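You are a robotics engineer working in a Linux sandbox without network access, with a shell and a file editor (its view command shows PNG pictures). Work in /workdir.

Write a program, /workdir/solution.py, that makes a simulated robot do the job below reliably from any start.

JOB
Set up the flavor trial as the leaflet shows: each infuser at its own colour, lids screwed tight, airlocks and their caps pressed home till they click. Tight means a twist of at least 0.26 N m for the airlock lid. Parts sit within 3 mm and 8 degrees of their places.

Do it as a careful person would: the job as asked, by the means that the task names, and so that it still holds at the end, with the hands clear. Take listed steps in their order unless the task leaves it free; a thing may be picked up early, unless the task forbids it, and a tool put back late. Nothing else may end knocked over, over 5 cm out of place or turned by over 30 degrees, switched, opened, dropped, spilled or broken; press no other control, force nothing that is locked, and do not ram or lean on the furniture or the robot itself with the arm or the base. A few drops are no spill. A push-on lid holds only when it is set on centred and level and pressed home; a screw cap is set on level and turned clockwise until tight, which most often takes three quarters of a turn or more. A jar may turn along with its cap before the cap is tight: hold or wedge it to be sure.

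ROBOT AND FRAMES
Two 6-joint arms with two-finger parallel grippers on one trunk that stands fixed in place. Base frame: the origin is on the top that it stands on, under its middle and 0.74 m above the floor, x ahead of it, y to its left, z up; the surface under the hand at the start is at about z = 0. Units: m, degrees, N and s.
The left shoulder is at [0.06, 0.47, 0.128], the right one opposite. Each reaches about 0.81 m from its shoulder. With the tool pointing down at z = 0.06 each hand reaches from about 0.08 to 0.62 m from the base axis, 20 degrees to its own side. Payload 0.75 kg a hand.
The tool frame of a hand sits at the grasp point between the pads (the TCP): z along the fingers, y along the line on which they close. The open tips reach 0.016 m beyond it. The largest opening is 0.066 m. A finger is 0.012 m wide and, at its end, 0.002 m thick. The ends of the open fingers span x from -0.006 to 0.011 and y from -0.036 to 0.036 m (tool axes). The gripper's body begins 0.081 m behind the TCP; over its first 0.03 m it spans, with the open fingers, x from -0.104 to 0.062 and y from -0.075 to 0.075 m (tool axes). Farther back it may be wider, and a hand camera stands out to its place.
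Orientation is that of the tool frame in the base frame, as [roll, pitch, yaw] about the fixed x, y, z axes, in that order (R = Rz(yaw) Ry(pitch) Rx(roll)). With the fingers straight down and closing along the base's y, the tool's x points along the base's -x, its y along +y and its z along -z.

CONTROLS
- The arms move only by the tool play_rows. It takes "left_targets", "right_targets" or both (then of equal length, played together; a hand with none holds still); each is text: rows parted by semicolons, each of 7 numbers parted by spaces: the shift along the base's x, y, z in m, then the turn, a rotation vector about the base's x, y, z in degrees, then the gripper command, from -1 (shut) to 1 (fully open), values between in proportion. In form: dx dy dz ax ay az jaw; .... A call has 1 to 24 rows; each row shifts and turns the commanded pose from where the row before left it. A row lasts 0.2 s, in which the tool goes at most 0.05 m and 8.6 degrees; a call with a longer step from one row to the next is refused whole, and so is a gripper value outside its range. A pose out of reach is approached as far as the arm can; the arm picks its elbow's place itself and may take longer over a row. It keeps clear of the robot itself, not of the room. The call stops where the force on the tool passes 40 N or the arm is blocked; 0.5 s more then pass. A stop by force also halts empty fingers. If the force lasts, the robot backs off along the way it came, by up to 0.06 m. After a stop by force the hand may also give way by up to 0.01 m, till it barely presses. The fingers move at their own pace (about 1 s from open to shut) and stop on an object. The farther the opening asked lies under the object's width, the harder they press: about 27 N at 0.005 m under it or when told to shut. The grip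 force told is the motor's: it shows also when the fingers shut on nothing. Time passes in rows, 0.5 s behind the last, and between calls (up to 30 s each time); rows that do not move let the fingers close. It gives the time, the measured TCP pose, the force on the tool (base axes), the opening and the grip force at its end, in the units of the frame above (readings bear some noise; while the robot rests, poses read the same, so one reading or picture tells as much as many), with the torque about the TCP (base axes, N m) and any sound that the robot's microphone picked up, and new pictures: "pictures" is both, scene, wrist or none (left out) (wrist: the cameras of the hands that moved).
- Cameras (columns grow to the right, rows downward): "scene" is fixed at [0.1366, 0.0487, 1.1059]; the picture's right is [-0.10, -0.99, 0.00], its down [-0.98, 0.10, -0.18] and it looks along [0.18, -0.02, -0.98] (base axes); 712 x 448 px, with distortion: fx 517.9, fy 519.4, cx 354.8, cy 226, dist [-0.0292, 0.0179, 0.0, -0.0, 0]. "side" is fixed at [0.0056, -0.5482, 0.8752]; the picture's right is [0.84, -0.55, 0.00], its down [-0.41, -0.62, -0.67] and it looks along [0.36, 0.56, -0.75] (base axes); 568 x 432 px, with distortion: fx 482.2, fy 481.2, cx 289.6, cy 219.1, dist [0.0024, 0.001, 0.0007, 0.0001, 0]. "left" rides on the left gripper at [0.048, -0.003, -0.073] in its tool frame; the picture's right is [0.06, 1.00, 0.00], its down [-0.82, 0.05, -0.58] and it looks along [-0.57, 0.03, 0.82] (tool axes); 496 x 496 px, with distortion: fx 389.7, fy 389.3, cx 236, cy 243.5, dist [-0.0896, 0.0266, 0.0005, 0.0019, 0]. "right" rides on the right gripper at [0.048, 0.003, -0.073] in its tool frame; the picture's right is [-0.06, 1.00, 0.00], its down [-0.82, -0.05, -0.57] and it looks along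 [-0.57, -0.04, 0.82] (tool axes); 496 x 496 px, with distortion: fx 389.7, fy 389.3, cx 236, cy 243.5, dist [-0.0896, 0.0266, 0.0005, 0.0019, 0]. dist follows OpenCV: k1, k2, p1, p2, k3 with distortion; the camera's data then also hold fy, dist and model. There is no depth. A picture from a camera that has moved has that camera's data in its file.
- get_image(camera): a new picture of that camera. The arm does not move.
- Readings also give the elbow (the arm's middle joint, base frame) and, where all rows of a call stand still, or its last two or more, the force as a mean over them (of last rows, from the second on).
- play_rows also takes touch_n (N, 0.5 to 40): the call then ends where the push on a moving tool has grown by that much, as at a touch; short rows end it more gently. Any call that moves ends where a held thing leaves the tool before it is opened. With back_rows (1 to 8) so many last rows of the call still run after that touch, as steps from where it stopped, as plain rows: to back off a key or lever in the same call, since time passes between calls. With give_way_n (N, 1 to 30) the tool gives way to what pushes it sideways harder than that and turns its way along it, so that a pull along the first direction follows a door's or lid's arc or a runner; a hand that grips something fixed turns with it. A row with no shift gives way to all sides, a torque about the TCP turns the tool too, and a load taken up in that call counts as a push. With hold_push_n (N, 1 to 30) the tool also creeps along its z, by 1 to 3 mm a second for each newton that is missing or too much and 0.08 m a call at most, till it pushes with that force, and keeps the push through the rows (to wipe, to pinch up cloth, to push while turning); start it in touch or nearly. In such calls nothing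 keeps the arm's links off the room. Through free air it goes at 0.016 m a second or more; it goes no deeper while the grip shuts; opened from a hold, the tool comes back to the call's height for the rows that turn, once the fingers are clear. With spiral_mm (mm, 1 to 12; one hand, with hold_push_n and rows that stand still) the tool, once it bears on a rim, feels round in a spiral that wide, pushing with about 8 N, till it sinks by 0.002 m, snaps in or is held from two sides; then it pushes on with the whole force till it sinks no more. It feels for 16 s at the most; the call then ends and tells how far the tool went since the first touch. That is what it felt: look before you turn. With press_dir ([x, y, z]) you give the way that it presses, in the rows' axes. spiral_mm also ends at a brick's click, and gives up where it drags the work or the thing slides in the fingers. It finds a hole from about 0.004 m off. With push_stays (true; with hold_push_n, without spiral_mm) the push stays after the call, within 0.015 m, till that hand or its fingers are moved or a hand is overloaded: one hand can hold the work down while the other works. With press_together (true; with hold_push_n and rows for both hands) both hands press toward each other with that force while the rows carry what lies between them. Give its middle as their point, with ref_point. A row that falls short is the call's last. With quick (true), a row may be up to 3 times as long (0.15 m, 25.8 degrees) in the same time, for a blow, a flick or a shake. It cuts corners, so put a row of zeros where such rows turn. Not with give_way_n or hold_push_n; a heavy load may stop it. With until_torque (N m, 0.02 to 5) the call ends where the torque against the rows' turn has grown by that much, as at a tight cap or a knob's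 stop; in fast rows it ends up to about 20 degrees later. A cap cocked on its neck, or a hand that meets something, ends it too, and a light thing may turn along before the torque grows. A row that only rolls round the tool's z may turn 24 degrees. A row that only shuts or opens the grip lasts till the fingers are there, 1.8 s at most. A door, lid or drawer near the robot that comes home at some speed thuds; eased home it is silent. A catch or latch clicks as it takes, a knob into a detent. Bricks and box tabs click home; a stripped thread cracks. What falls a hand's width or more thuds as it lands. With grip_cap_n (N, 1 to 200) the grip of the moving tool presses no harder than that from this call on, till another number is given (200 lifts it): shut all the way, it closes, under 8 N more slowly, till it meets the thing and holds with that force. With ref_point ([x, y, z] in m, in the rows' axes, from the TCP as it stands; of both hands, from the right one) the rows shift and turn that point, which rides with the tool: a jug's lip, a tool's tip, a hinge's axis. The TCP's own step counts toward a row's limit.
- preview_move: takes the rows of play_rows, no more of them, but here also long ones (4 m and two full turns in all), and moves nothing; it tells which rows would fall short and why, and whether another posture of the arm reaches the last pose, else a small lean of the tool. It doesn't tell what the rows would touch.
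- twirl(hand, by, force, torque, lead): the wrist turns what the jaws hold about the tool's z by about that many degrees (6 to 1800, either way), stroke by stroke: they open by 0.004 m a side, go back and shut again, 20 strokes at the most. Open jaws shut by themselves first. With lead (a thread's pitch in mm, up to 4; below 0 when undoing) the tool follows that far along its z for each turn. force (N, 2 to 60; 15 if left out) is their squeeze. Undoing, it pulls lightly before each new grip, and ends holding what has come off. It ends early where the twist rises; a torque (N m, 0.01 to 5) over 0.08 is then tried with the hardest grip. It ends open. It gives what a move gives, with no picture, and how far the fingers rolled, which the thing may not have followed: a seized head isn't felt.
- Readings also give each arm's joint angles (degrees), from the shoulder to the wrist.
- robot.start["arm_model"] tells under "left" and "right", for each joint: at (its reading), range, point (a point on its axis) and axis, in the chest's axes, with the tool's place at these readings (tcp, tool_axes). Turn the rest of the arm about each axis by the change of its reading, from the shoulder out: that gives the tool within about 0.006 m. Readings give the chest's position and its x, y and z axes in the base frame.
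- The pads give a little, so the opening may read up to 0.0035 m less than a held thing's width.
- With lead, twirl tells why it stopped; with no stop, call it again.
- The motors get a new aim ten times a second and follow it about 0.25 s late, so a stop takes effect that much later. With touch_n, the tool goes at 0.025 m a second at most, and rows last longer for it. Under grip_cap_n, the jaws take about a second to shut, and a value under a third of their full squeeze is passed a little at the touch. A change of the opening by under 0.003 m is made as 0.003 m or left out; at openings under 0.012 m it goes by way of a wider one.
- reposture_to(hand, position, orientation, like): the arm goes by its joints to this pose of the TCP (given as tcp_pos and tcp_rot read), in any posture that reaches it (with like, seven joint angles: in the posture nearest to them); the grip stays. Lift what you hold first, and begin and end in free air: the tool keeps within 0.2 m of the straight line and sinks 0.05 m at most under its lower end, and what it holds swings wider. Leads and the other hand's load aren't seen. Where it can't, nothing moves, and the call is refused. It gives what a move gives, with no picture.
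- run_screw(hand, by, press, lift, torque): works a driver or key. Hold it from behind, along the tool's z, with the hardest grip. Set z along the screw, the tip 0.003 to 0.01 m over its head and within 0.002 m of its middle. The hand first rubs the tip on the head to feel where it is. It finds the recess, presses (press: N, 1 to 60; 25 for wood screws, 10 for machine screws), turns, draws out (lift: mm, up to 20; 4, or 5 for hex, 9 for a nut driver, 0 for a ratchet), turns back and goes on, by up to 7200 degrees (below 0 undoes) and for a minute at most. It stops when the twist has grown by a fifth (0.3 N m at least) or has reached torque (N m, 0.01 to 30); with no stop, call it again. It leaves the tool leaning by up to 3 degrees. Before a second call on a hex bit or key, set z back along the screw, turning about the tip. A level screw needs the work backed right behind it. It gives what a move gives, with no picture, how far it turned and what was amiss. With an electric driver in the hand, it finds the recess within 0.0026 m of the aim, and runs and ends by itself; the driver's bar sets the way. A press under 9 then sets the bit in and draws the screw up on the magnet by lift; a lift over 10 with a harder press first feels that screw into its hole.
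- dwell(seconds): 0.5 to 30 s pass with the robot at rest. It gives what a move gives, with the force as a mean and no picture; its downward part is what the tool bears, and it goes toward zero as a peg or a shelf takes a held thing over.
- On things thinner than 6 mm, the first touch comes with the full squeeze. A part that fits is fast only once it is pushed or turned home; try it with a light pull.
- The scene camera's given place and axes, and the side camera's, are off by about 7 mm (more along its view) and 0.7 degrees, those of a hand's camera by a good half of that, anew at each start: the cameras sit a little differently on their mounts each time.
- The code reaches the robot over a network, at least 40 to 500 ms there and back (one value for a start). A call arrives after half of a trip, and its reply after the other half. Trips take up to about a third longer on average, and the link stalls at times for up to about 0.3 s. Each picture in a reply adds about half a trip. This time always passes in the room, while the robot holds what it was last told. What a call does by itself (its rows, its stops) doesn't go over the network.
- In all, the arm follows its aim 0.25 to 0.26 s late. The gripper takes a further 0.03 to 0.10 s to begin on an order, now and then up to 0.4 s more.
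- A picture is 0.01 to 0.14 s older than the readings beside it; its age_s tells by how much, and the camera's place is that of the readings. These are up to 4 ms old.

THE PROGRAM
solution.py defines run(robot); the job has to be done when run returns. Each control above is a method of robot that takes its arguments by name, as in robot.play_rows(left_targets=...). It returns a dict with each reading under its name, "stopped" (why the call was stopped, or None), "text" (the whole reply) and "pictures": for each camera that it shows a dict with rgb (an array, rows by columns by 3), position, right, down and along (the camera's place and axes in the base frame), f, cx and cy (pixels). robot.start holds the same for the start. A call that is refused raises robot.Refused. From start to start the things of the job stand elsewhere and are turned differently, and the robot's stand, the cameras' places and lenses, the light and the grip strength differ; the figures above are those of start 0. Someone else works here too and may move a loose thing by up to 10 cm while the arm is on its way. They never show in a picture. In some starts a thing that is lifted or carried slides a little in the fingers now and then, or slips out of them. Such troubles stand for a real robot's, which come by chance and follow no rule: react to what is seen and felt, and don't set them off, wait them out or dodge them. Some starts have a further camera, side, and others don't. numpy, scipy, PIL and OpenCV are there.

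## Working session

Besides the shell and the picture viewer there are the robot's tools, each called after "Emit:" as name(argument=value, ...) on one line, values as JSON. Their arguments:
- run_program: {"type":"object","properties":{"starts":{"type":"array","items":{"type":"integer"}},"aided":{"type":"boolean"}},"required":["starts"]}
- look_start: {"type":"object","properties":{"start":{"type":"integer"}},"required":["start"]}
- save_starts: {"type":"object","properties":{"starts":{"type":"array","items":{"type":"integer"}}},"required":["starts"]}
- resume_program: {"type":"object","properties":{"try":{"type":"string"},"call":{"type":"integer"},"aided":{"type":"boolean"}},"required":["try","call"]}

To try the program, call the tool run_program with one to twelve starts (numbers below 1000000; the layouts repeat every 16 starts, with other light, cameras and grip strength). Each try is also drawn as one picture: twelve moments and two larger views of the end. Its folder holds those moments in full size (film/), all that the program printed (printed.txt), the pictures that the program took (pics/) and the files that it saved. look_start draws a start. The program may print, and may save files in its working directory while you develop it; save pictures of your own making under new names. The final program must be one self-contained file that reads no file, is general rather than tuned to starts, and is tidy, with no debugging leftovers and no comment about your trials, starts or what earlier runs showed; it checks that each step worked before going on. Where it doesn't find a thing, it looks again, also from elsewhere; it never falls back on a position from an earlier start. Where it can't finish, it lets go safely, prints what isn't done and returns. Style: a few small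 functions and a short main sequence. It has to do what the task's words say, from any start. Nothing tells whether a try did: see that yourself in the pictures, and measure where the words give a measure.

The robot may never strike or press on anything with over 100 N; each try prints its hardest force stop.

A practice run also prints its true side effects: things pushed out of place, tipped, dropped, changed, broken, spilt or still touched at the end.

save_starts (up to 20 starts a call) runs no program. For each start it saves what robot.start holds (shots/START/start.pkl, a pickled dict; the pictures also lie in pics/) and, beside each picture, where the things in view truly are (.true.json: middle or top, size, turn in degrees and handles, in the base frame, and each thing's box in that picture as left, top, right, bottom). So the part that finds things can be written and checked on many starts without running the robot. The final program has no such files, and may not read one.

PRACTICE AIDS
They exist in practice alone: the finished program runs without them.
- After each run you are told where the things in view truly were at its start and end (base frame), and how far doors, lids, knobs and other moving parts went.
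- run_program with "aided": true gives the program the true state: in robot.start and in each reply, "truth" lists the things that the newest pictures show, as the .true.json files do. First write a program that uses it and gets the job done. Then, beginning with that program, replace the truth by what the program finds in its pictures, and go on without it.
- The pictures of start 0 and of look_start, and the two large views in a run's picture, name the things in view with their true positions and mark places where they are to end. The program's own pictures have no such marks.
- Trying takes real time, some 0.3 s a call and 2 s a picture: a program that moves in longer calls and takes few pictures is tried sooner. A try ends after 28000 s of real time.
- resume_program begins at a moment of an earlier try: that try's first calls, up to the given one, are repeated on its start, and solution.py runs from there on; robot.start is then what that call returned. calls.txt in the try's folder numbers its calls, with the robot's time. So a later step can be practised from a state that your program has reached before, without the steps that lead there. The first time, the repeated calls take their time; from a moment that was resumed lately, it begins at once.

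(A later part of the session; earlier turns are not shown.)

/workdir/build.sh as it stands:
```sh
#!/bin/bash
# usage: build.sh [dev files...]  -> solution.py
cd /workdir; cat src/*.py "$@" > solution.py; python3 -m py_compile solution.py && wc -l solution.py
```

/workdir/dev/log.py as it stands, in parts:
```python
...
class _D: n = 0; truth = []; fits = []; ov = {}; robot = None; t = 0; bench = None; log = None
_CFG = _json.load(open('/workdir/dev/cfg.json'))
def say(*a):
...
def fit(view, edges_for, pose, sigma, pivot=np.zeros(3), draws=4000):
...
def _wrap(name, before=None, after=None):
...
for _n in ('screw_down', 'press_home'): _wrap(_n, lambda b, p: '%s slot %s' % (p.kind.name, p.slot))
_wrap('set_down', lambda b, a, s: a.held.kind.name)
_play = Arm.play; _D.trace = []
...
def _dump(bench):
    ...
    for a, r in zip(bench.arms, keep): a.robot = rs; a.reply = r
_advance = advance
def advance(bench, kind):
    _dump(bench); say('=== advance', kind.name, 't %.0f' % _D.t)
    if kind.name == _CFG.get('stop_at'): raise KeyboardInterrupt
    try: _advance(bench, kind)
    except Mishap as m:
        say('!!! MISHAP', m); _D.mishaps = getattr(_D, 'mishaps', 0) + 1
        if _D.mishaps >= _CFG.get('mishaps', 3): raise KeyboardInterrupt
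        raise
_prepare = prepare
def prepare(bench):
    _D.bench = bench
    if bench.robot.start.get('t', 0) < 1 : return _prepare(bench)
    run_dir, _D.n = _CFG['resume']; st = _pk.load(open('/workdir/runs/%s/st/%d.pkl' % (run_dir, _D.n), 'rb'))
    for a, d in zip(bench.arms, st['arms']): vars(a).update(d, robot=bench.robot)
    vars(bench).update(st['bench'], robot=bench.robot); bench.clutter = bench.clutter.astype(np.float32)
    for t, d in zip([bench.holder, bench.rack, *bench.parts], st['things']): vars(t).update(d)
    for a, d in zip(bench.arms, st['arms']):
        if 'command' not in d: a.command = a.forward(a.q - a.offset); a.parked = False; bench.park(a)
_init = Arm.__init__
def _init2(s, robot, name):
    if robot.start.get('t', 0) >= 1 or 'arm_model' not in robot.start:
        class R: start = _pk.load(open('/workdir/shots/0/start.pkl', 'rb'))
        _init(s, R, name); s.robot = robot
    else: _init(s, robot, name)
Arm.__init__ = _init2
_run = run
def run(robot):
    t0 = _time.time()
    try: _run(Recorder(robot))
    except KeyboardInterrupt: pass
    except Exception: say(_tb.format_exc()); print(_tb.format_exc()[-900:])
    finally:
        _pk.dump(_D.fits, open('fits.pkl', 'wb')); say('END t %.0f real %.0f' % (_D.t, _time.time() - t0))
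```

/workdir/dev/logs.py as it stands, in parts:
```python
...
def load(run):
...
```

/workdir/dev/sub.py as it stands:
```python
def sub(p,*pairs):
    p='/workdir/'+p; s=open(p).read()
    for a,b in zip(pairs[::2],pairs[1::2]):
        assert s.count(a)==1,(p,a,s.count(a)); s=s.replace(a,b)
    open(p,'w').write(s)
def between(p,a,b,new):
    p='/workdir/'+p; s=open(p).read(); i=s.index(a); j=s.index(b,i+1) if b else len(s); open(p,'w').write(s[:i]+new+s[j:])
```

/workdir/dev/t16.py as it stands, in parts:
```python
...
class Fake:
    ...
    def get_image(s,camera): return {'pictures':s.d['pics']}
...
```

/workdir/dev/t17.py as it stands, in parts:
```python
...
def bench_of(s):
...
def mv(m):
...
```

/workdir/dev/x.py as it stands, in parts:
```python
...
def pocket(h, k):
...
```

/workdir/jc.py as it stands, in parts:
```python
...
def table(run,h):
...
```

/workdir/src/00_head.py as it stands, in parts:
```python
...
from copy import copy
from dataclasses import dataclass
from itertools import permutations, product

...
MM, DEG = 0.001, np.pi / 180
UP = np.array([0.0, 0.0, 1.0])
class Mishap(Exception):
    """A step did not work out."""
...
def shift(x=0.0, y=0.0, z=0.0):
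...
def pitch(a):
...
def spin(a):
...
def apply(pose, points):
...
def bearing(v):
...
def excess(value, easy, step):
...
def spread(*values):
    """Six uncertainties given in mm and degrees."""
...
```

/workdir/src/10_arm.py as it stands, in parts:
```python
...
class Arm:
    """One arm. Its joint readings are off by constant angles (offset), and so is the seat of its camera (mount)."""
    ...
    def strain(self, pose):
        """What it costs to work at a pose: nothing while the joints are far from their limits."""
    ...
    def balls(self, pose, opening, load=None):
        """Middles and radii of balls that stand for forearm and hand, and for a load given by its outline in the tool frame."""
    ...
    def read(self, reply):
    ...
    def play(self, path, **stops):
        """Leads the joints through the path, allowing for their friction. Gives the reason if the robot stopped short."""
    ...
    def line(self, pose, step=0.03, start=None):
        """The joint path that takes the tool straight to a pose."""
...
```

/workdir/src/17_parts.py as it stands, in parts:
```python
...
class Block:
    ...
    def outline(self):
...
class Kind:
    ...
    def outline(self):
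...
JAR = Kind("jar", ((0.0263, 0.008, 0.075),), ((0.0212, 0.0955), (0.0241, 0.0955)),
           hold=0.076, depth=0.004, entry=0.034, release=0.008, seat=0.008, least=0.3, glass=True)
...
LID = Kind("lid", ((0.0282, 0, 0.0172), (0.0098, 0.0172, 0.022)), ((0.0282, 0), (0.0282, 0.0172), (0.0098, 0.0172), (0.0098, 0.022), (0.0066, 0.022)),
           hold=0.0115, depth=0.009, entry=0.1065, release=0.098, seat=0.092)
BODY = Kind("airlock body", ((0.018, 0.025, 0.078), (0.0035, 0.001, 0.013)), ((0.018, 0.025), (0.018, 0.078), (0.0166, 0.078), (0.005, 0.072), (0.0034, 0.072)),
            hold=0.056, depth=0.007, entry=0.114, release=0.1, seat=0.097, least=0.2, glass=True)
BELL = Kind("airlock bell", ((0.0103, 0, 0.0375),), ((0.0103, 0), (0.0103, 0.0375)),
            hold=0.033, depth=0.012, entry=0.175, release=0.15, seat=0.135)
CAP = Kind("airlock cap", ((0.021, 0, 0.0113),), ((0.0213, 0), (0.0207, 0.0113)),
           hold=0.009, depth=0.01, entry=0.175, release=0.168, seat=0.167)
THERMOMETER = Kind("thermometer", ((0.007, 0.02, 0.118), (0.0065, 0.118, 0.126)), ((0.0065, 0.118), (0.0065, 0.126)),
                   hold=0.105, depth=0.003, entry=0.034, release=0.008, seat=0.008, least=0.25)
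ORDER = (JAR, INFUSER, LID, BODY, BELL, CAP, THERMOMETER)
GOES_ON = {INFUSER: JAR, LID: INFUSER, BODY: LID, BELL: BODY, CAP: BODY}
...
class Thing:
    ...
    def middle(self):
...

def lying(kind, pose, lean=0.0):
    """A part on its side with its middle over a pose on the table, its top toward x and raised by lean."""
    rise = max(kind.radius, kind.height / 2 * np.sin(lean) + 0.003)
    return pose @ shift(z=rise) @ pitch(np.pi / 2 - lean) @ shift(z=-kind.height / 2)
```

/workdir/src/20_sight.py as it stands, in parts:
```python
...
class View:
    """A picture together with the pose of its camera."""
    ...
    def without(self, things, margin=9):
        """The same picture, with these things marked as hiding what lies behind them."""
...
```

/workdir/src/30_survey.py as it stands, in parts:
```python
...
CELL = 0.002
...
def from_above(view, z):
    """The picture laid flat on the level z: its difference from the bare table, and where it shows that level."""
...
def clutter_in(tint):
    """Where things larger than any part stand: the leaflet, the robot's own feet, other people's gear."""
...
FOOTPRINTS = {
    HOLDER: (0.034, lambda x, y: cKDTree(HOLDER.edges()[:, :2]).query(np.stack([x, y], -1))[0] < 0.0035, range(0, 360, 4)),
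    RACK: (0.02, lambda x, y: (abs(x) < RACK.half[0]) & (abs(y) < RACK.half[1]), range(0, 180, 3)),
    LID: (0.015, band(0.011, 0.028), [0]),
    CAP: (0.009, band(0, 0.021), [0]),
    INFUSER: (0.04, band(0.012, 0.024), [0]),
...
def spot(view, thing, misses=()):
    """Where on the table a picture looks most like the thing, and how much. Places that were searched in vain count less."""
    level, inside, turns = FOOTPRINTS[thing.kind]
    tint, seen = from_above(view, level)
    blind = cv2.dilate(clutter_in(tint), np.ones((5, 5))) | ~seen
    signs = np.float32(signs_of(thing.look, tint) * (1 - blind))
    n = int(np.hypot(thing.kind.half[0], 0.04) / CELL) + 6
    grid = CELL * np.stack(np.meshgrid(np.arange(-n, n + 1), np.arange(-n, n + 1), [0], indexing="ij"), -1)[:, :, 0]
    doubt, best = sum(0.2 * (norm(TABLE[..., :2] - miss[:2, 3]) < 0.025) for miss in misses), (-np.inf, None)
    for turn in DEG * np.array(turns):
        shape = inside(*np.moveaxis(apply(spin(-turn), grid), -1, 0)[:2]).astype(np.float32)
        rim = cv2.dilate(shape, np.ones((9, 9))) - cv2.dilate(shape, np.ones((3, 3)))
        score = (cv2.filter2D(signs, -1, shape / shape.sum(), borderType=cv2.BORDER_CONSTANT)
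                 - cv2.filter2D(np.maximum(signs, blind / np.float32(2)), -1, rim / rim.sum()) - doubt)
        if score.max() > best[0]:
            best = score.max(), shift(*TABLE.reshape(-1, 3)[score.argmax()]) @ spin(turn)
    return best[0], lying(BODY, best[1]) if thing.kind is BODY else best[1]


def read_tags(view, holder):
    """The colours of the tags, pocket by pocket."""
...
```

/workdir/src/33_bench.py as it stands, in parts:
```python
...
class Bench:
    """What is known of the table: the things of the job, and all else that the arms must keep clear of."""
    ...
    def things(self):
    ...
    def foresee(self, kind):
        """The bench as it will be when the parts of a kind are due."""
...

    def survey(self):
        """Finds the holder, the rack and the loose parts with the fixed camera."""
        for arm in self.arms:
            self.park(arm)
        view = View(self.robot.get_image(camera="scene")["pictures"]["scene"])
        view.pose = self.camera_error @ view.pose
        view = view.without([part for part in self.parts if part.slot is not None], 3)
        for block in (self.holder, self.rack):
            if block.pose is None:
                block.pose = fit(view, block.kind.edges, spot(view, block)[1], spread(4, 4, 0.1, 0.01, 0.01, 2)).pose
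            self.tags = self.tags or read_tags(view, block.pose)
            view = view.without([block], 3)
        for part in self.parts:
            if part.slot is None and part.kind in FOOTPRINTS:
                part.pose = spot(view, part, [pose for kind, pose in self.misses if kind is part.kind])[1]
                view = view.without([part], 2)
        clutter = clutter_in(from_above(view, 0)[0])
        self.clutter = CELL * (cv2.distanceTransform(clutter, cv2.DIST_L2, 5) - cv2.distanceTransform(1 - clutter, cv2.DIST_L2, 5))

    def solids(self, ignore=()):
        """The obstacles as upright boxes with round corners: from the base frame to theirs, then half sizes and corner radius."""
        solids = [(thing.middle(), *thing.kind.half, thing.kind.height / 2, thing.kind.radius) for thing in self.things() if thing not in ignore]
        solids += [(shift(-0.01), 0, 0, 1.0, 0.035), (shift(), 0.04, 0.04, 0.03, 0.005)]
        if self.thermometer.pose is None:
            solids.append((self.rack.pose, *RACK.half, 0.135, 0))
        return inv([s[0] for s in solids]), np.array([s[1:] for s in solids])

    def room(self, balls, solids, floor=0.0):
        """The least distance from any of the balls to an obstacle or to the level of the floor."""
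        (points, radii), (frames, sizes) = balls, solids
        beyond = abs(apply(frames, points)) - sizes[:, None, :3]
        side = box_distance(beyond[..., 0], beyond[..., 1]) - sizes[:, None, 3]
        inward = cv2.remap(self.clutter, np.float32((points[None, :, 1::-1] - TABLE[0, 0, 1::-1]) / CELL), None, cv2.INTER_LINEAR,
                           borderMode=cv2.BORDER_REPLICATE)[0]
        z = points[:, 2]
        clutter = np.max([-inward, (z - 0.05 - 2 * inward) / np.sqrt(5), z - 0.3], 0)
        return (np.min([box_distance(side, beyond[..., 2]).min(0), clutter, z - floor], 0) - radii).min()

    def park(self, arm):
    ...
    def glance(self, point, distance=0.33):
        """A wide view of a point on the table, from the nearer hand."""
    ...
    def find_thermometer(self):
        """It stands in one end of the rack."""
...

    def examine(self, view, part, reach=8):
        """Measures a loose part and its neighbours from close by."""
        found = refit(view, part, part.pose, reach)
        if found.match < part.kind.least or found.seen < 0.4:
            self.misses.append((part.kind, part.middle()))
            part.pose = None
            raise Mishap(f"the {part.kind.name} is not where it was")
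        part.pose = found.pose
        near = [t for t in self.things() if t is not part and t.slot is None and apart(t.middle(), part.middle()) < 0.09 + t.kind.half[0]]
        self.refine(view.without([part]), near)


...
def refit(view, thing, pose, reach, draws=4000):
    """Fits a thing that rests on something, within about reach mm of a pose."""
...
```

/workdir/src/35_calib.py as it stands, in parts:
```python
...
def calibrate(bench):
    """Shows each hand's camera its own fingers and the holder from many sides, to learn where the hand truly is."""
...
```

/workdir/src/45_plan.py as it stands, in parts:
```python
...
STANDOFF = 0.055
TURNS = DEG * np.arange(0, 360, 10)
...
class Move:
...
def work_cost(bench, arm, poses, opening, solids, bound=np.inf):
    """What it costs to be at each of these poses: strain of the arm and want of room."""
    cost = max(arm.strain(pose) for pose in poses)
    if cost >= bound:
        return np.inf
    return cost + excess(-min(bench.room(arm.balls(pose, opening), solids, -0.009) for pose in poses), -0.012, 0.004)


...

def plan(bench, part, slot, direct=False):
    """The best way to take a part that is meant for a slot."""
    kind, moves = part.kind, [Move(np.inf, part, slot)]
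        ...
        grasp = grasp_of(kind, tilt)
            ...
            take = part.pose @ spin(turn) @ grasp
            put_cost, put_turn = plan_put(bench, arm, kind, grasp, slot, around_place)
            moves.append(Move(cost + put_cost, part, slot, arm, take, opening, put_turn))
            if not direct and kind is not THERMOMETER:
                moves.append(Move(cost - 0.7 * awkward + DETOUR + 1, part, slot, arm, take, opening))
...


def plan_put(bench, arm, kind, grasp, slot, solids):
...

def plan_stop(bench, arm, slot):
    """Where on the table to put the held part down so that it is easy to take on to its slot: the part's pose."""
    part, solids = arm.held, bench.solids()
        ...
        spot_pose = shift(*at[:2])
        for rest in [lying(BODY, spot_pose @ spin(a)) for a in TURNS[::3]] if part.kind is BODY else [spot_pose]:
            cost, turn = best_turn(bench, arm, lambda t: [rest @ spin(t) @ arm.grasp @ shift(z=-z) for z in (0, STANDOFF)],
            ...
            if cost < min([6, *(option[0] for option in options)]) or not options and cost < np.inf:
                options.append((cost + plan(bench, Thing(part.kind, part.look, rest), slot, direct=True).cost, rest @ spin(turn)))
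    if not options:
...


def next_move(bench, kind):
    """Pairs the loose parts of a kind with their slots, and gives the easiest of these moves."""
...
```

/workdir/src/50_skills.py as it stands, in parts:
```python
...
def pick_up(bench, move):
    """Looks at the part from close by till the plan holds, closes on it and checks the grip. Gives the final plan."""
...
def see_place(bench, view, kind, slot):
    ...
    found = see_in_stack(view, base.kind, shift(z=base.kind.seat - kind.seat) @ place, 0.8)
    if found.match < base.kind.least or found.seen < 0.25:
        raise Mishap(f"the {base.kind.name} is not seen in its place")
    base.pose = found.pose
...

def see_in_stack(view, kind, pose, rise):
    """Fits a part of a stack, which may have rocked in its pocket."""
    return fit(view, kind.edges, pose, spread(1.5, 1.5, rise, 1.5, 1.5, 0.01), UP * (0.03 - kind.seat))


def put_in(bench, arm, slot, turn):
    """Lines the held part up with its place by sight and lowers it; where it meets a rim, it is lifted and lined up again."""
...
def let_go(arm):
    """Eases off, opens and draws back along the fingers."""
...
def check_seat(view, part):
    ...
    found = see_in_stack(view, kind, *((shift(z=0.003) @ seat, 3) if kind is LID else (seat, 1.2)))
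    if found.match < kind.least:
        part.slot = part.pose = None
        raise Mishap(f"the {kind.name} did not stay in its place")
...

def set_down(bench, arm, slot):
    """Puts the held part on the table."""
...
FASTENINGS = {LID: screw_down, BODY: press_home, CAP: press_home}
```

```bash
cd /workdir && cat > /tmp/e.py <<'EOF'
exec(open('dev/sub.py').read())
sub('src/00_head.py','from dataclasses import dataclass\n','from dataclasses import dataclass, replace\n')
sub('src/17_parts.py','seat=0.097, least=0.2, glass=True)','seat=0.097, least=0.33, glass=True)',
'ORDER = (JAR','''# Over its white lid the glass of a body is too faint by itself, so there the lid's edges count as well.
MOUNTED_BODY = replace(BODY, walls=BODY.walls[:1], rings=((0.018, 0.078), (0.0166, 0.078), (0.0282, 0.013), (0.0098, 0.018)), least=0.22)
ORDER = (JAR''')
between('src/17_parts.py','def lying(',None,'''def resting(kind, pose, tilt):
    """A part with its middle over a pose on the table, and its top tipped toward x by tilt degrees."""
    pose = pose @ pitch(tilt * DEG) @ shift(z=-kind.height / 2)
    return shift(z=-apply(pose, kind.outline())[:, 2].min()) @ pose


''')
sub('src/30_survey.py','return best[0], lying(BODY, best[1]) if thing.kind is BODY else best[1]','return best[0], resting(BODY, best[1], 90) if thing.kind is BODY else best[1]')
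sub('src/45_plan.py','[lying(BODY, spot_pose @ spin(a)) for a in TURNS[::3]]','[resting(BODY, spot_pose @ spin(a), 90) for a in TURNS[::3]]',
'options.append((cost + plan(bench, Thing(part.kind, part.look, rest), slot, direct=True).cost, rest @ spin(turn)))',
'options.append((cost + plan(bench.foresee(part.kind), Thing(part.kind, part.look, rest), slot, direct=True).cost, rest @ spin(turn)))',
'''    return cost + excess(-min(bench.room(arm.balls(pose, opening), solids, -0.009) for pose in poses), -0.012, 0.004)
''','''    balls = [arm.balls(pose, opening) for pose in poses]
    lowest = min((points[:, 2] - radii).min() for points, radii in balls)
    return cost + excess(-min(bench.room(each, solids, -1) for each in balls), -0.012, 0.004) + excess(-lowest, -0.003, 0.0015)
''',
'''def plan(bench, part, slot, direct=False):
    """The best way to take a part that is meant for a slot."""''','''def plan(bench, part, slot, direct=False):
    """The best way to take a part that is meant for a slot, or (slot None) for a better place on the table."""''',
'''            put_cost, put_turn = plan_put(bench, arm, kind, grasp, slot, around_place)
            moves.append(Move(cost + put_cost, part, slot, arm, take, opening, put_turn))
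''','''            if slot is not None:
                put_cost, put_turn = plan_put(bench, arm, kind, grasp, slot, around_place)
                moves.append(Move(cost + put_cost, part, slot, arm, take, opening, put_turn))
''',
'def plan_stop(bench, arm, slot):\n    """Where on the table to put the held part down so that it is easy to take on to its slot: the part\'s pose."""',
'def plan_stop(bench, arm):\n    """Where on the table to put the held part down so that it is easy to take on to the holder: the part\'s pose."""',
'rest), slot, direct=True)','rest), 1, direct=True)')
between('src/33_bench.py','    def survey(self):','    def solids(','''    def overview(self):
        """The picture of the fixed camera, with the arms out of the way."""
        for arm in self.arms:
            self.park(arm)
        view = View(self.robot.get_image(camera="scene")["pictures"]["scene"])
        view.pose = self.camera_error @ view.pose
        return view

    def survey(self):
        """Finds the holder, the rack and the loose parts with the fixed camera."""
        view = self.overview()
        for block in (self.holder, self.rack):
            if block.pose is None:
                block.pose = fit(view, block.kind.edges, spot(view, block)[1], spread(4, 4, 0.1, 0.01, 0.01, 2)).pose
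            self.tags = self.tags or read_tags(view, block.pose)
            view = view.without([block], 3)
        for part in self.parts:
            if part.kind in FOOTPRINTS:
                part.pose = spot(view, part)[1]
                view = view.without([part], 2)
        clutter = clutter_in(from_above(view, 0)[0])
        self.clutter = CELL * (cv2.distanceTransform(clutter, cv2.DIST_L2, 5) - cv2.distanceTransform(1 - clutter, cv2.DIST_L2, 5))

    def search(self, part):
        """Finds a part that has gone missing: with the fixed camera, or else with those of the hands."""
        for x, y in [(None, None), *product((0.25, 0.45), (0, 0.27, -0.27))]:
            view = self.overview() if x is None else self.glance(np.array([x, y, 0]))
            score, pose = spot(view.without(self.things(), 3), part, [pose for kind, pose in self.misses if kind is part.kind])
            if score > 0.12:
                part.pose = pose
                return self.inspect(part)
        raise Mishap(f"the {part.kind.name} is not found")

''')
sub('src/33_bench.py','''    def examine(self, view, part, reach=8):''','''    def inspect(self, part):
        """Finds out from above which way a part lies."""
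        view, at = self.glance(part.middle()[:3, 3], 0.22), shift(*part.middle()[:2, 3]) @ spin(bearing(part.pose[:3, 2]))
        clear = view.without([other for other in self.parts if other is not part and other.pose is not None], 1)
        guesses = product((0, 180), (90, 55, 120)) if part.kind is BODY else [(0, 0)]
        part.pose = max((refit(clear, part, resting(part.kind, at @ spin(turn * DEG), tilt), 6) for turn, tilt in guesses), key=lambda f: f.match).pose
        self.examine(view, part, 2)

    def examine(self, view, part, reach=8):''',
'''    def room(self, balls, solids, floor=0.0):''','''    def room(self, balls, solids, floor=0.0):''')
sub('src/50_skills.py','''    if found.match < base.kind.least or found.seen < 0.25:
''','''    if found is None:
''','''    """Fits a part of a stack, which may have rocked in its pocket."""
    return fit(view, kind.edges, pose, spread(1.5, 1.5, rise, 1.5, 1.5, 0.01), UP * (0.03 - kind.seat))
''','''    """Fits a part of a stack, which may have rocked in its pocket. Gives None if it is not there."""
    shape = MOUNTED_BODY if kind is BODY else kind
    found = fit(view, shape.edges, pose, spread(1.5, 1.5, rise, 1.5, 1.5, 0.01), UP * (0.03 - kind.seat))
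    return found if found.match > shape.least and found.seen > 0.2 else None
''','''    if found.match < kind.least:
        part.slot = part.pose = None''','''    if found is None:
        part.slot = part.pose = None''',
'def set_down(bench, arm, slot):','def set_down(bench, arm):','plan_stop(bench, arm, slot)','plan_stop(bench, arm)')
between('src/90_main.py','def advance(',None,'''def prepare(bench):
    """Learns where the things and the hands are."""
    bench.survey()
    calibrate(bench)
    bench.rack.pose = None
    bench.survey()


def locate(bench, part):
    if part.kind is THERMOMETER:
        bench.find_thermometer()
    elif part.pose is None:
        bench.search(part)
    elif part.kind is BODY:
        bench.inspect(part)


def clear_away(bench, part):
    """Moves a part aside if it would be hard to get at once the stacks have grown beside it."""
    if part.pose is None:
        bench.search(part)
    later = plan(bench.foresee(part.kind), part, 1).cost
    if later > 12 and later > (move := plan(bench, part, None)).cost + 1:
        set_down(bench, pick_up(bench, move).arm)


def advance(bench, kind):
    """Does the next thing that is left to do for the parts of a kind."""
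    parts = [part for part in bench.parts if part.kind is kind and not part.done]
    for part in parts:
        if part.slot is not None:
            return FASTENINGS[kind](bench, part)
        if part.pose is None:
            locate(bench, part)
    move = pick_up(bench, next_move(bench, kind))
    if move.turn is None:
        set_down(bench, move.arm)
    else:
        put_in(bench, move.arm, move.slot, move.turn)


def free_hands(bench):
    """Puts down what a hand still holds after a mishap, or else draws it back."""
    for arm in bench.arms:
        if arm.held and arm.held.slot is None and abs(arm.width - 2 * arm.held.kind.radius) < 0.006:
            set_down(bench, arm)
        elif arm.held:
            if arm.held.slot is None:
                arm.held.pose = None
            let_go(arm)
        elif not arm.parked:
            arm.play([arm.q])
            arm.play(arm.line(arm.pose @ shift(z=-0.03)))


def persist(step, bench, *details):
    """Does a step, again and again till it works. Gives up when too much has gone wrong."""
    for attempt in range(8):
        try:
            if attempt:
                free_hands(bench)
            return step(bench, *details)
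        except (Mishap, bench.robot.Refused) as mishap:
            print("Trying again:", mishap)
    raise Mishap("too much went wrong")


def run(robot):
    bench = Bench(robot)
    try:
        persist(prepare, bench)
        for part in bench.parts[::-1]:
            persist(locate, bench, part)
        for part in bench.parts:
            if part.kind in (LID, BODY, BELL, CAP):
                persist(clear_away, bench, part)
        for kind in ORDER:
            while not all(part.done for part in bench.parts if part.kind is kind):
                persist(advance, bench, kind)
        print("The flavor trial is set up.")
    except Mishap:
        print("Not done:", ", ".join(part.kind.name for part in bench.parts if not part.done))
    for arm in bench.arms:
        bench.park(arm)
''')
sub('dev/log.py',"_wrap('set_down', lambda b, a, s: a.held.kind.name)","_wrap('set_down', lambda b, a: a.held.kind.name)")
between('dev/log.py','_advance = advance','_init = Arm.__init__','''def _step(f):
    def g(bench, *a):
        if f.__name__ == 'advance':
            _dump(bench); say('=== advance', a[0].name, 't %.0f' % _D.t)
            if a[0].name == _CFG.get('stop_at'): raise KeyboardInterrupt
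        elif f.__name__ in ('locate', 'clear_away') and getattr(_D, 'resumed', 0) and _sys._getframe(1).f_code.co_name == 'persist': return
        elif f.__name__ == 'free_hands': say('=== free_hands')
        try: f(bench, *a)
        except (Mishap, bench.robot.Refused) as m:
            if _sys._getframe(1).f_code.co_name == 'persist':
                say('!!! MISHAP', m); _D.mishaps = getattr(_D, 'mishaps', 0) + 1
                if _D.mishaps >= _CFG.get('mishaps', 3): raise KeyboardInterrupt
            raise
    return g
_prepare = prepare
def prepare(bench):
    _D.bench = bench
    if bench.robot.start.get('t', 0) < 1 : return _prepare(bench)
    _D.resumed = 1
    run_dir, _D.n = _CFG['resume']; st = _pk.load(open('/workdir/runs/%s/st/%d.pkl' % (run_dir, _D.n), 'rb'))
    for a, d in zip(bench.arms, st['arms']): vars(a).update(d, robot=bench.robot)
    vars(bench).update(st['bench'], robot=bench.robot); bench.clutter = bench.clutter.astype(np.float32)
    for t, d in zip([bench.holder, bench.rack, *bench.parts], st['things']): vars(t).update(d)
advance, locate, clear_away, free_hands, prepare = map(_step, (advance, locate, clear_away, free_hands, prepare))
''')
sub('dev/log.py',"say('END t %.0f real %.0f' % (_D.t, _time.time() - t0))","say('END t %.0f real %.0f cpu %.0f mem %.0f' % (_D.t, _time.time() - t0, _time.process_time(), __import__('resource').getrusage(0).ru_maxrss / 1e3))")
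EOF
python3 /tmp/e.py && echo '{"mishaps":10}' > dev/cfg.json && ./build.sh dev/log.py && cat > dev/t20.py <<'EOF'
exec(open('/workdir/dev/t17.py').read().split("if __name__")[0])
for s in range(16,32):
    b=bench_of(s); t0=time.time(); line=[]
    for p in b.parts:
        if p.kind in (LID,BODY,BELL,CAP):
            m1=plan(b.foresee(p.kind),p,1)
            if m1.cost>9.5: line.append('%s%s %s now %s |'%(p.kind.name[-4:],(p.middle()[:2,3]*1000).astype(int),mv(m1),mv(plan(b,p,None))))
    print(s-16,*line,'t%.0f'%(time.time()-t0),flush=True)
EOF
python3 dev/t20.py
```

```text
1409 solution.py
0 t7
1 body[494 -75] r1:-70/16 now rNone:-70/20* | t7
2 bell[402 -49] r1:-12/15 now rNone:0/8* | t7
3 body[188  90] r1:-70/20 now rNone:-90/12* | t9
4 body[260 412] l1:-110/10* now lNone:-110/10* | body[528 -77] r1:130/23* now rNone:130/23* | t9
5 body[510  12] l1:130/11* now lNone:130/11* | t8
6 t6
7 body[392 -17] r1:130/41* now rNone:-130/17* | t7
8 body[424 192] l1:-70/10 now lNone:-90/12* | body[478 226] l1:-90/19 now lNone:110/23* | t9
9 t5
10 body[532 -97] r1:110/10* now rNone:110/10* | t8
11 body[352  32] l1:130/28* now lNone:110/20* | t9
12 t6
13 body[ 502 -163] r1:-90/11 now rNone:-90/11* | t7
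14 body[488   2] l1:130/15* now lNone:130/15* | t7
15 body[344  76] l1:-55/17 now lNone:-90/21* | t9
```

```bash
cd /workdir && cat > /tmp/e.py <<'EOF'
exec(open('dev/sub.py').read())
sub('src/45_plan.py','''    lowest = min((points[:, 2] - radii).min() for points, radii in balls)
    return cost + excess(-min(bench.room(each, solids, -1) for each in balls), -0.012, 0.004) + excess(-lowest, -0.003, 0.0015)
''','''    lowest = min(points[:, 2].min() for points, _ in balls)
    return cost + excess(-min(bench.room(each, solids, -0.009) for each in balls), -0.012, 0.004) + excess(-lowest, -0.002, 0.001)
''')
EOF
python3 /tmp/e.py && ./build.sh dev/log.py && python3 dev/t20.py; wc -l src/*; free -m
```

```text
1409 solution.py
0 t7
1 body[494 -75] r1:-70/16 now rNone:-70/20* | t7
2 bell[402 -49] r1:-12/15 now rNone:0/8* | t7
3 body[188  90] l1:-110/24* now rNone:-90/11* | t9
4 body[260 412] l1:-110/10* now lNone:-110/10* | body[528 -77] r1:130/22* now rNone:130/22* | t9
5 body[510  12] l1:130/11* now lNone:130/11* | t7
6 t6
7 body[392 -17] r1:130/41* now rNone:-130/17* | t7
8 body[424 192] l1:-70/10 now lNone:-90/12* | body[478 226] l1:-90/19 now lNone:110/23* | t8
9 t5
10 body[532 -97] r1:110/10* now rNone:110/10* | t7
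11 body[352  32] l1:130/28* now lNone:110/20* | t8
12 t5
13 body[ 502 -163] r1:-90/11 now rNone:-90/11* | t6
14 body[488   2] l1:130/14* now lNone:130/14* | t6
15 body[344  76] l1:-55/17 now lNone:-90/21* | t8
   87 src/00_head.py
  164 src/10_arm.py
   41 src/15_shapes.py
   99 src/17_parts.py
  112 src/20_sight.py
   89 src/30_survey.py
  164 src/33_bench.py
   70 src/35_calib.py
  127 src/45_plan.py
  235 src/50_skills.py
   86 src/90_main.py
 1274 total
               total        used        free      shared  buff/cache   available
Mem:            3984         339        3538          13         328        3645
Swap:              0           0           0
```

```bash
cd /workdir && cat > dev/t21.py <<'EOF'
exec(open('/workdir/dev/t17.py').read().split("if __name__")[0])
def detail(b,p,m):
    a=m.arm; S=b.solids([p]); P=[m.take@shift(z=-z) for z in (0,STANDOFF/2,STANDOFF)]
    B=[a.balls(q,m.opening) for q in P]
    return '%s strain %.1f room %.1f lowest %.1f roll %.0f'%(mv(m),max(a.strain(q) for q in P),1000*min(b.room(x,S,-.009) for x in B),1000*min(x[0][:,2].min() for x in B),np.arcsin(m.take[2,1])/DEG)
wc=work_cost
def old(bench, arm, poses, opening, solids, bound=np.inf):
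    cost = max(arm.strain(pose) for pose in poses)
    if cost >= bound: return np.inf
    return cost + excess(-min(bench.room(arm.balls(pose, opening), solids, -0.009) for pose in poses), -0.012, 0.004)
for s,x in ((19,188),(20,528),(24,478),(30,488),(17,494),(31,344),(27,352)):
    b=bench_of(s); p=min((p for p in b.parts if p.kind is BODY),key=lambda p:abs(p.middle()[0,3]-x/1000)); f=b.foresee(BODY)
    for work_cost in (old,wc): print(s-16,detail(f,p,plan(f,p,1)),'  NOW ',detail(b,p,plan(b,p,None)))
EOF
python3 dev/t21.py
```

```text
3 r1:-70/9 strain 0.1 room 5.0 lowest -4.0 roll -30   NOW  rNone:-90/11* strain 0.0 room 7.8 lowest 0.9 roll -20
3 l1:-110/24* strain 0.1 room -1.2 lowest 0.8 roll -20   NOW  rNone:-90/11* strain 0.0 room 10.5 lowest 2.1 roll -20
4 r1:130/14* strain 0.3 room 4.9 lowest -4.1 roll 30   NOW  rNone:130/14* strain 0.3 room 4.9 lowest -4.1 roll 30
4 r1:130/22* strain 0.2 room 0.5 lowest 0.8 roll 20   NOW  rNone:130/22* strain 0.2 room 0.5 lowest 0.8 roll 20
8 l1:110/16* strain 0.1 room 3.9 lowest -4.8 roll -40   NOW  lNone:-110/17* strain 0.1 room 2.8 lowest -2.4 roll 30
8 l1:-90/19 strain 0.0 room 0.5 lowest 2.1 roll 20   NOW  lNone:110/23* strain 0.0 room -1.2 lowest 4.7 roll -10
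14 r1:-55/10 strain 0.4 room 1.8 lowest -7.2 roll 40   NOW  lNone:-110/11* strain 0.0 room 7.9 lowest -0.4 roll -20
14 l1:130/14* strain 0.5 room 9.8 lowest 0.8 roll 20   NOW  lNone:130/14* strain 0.5 room 9.8 lowest 0.8 roll 20
1 r1:-70/16 strain 0.0 room -1.3 lowest 8.8 roll 0   NOW  rNone:-70/20* strain 0.0 room -1.3 lowest 8.8 roll 0
1 r1:-70/16 strain 0.0 room -1.3 lowest 8.8 roll 0   NOW  rNone:-70/20* strain 0.0 room -1.3 lowest 8.8 roll 0
15 l1:-55/17 strain 0.1 room -1.9 lowest 4.5 roll -10   NOW  lNone:-90/21* strain 0.0 room -0.2 lowest 5.9 roll 10
15 l1:-55/17 strain 0.1 room -1.9 lowest 4.5 roll -10   NOW  lNone:-90/21* strain 0.0 room -0.2 lowest 5.9 roll 10
11 l1:130/28* strain 0.2 room -3.7 lowest 4.5 roll -10   NOW  lNone:110/20* strain 0.0 room 0.6 lowest 8.8 roll 0
11 l1:130/28* strain 0.2 room -3.7 lowest 4.5 roll -10   NOW  lNone:110/20* strain 0.0 room 0.6 lowest 8.8 roll 0
```

```bash
cd /workdir && sed -i 's/excess(-lowest, -0.002, 0.001)/excess(-lowest, 0, 0.002)/' src/45_plan.py && ./build.sh dev/log.py
```

```text
1409 solution.py
```

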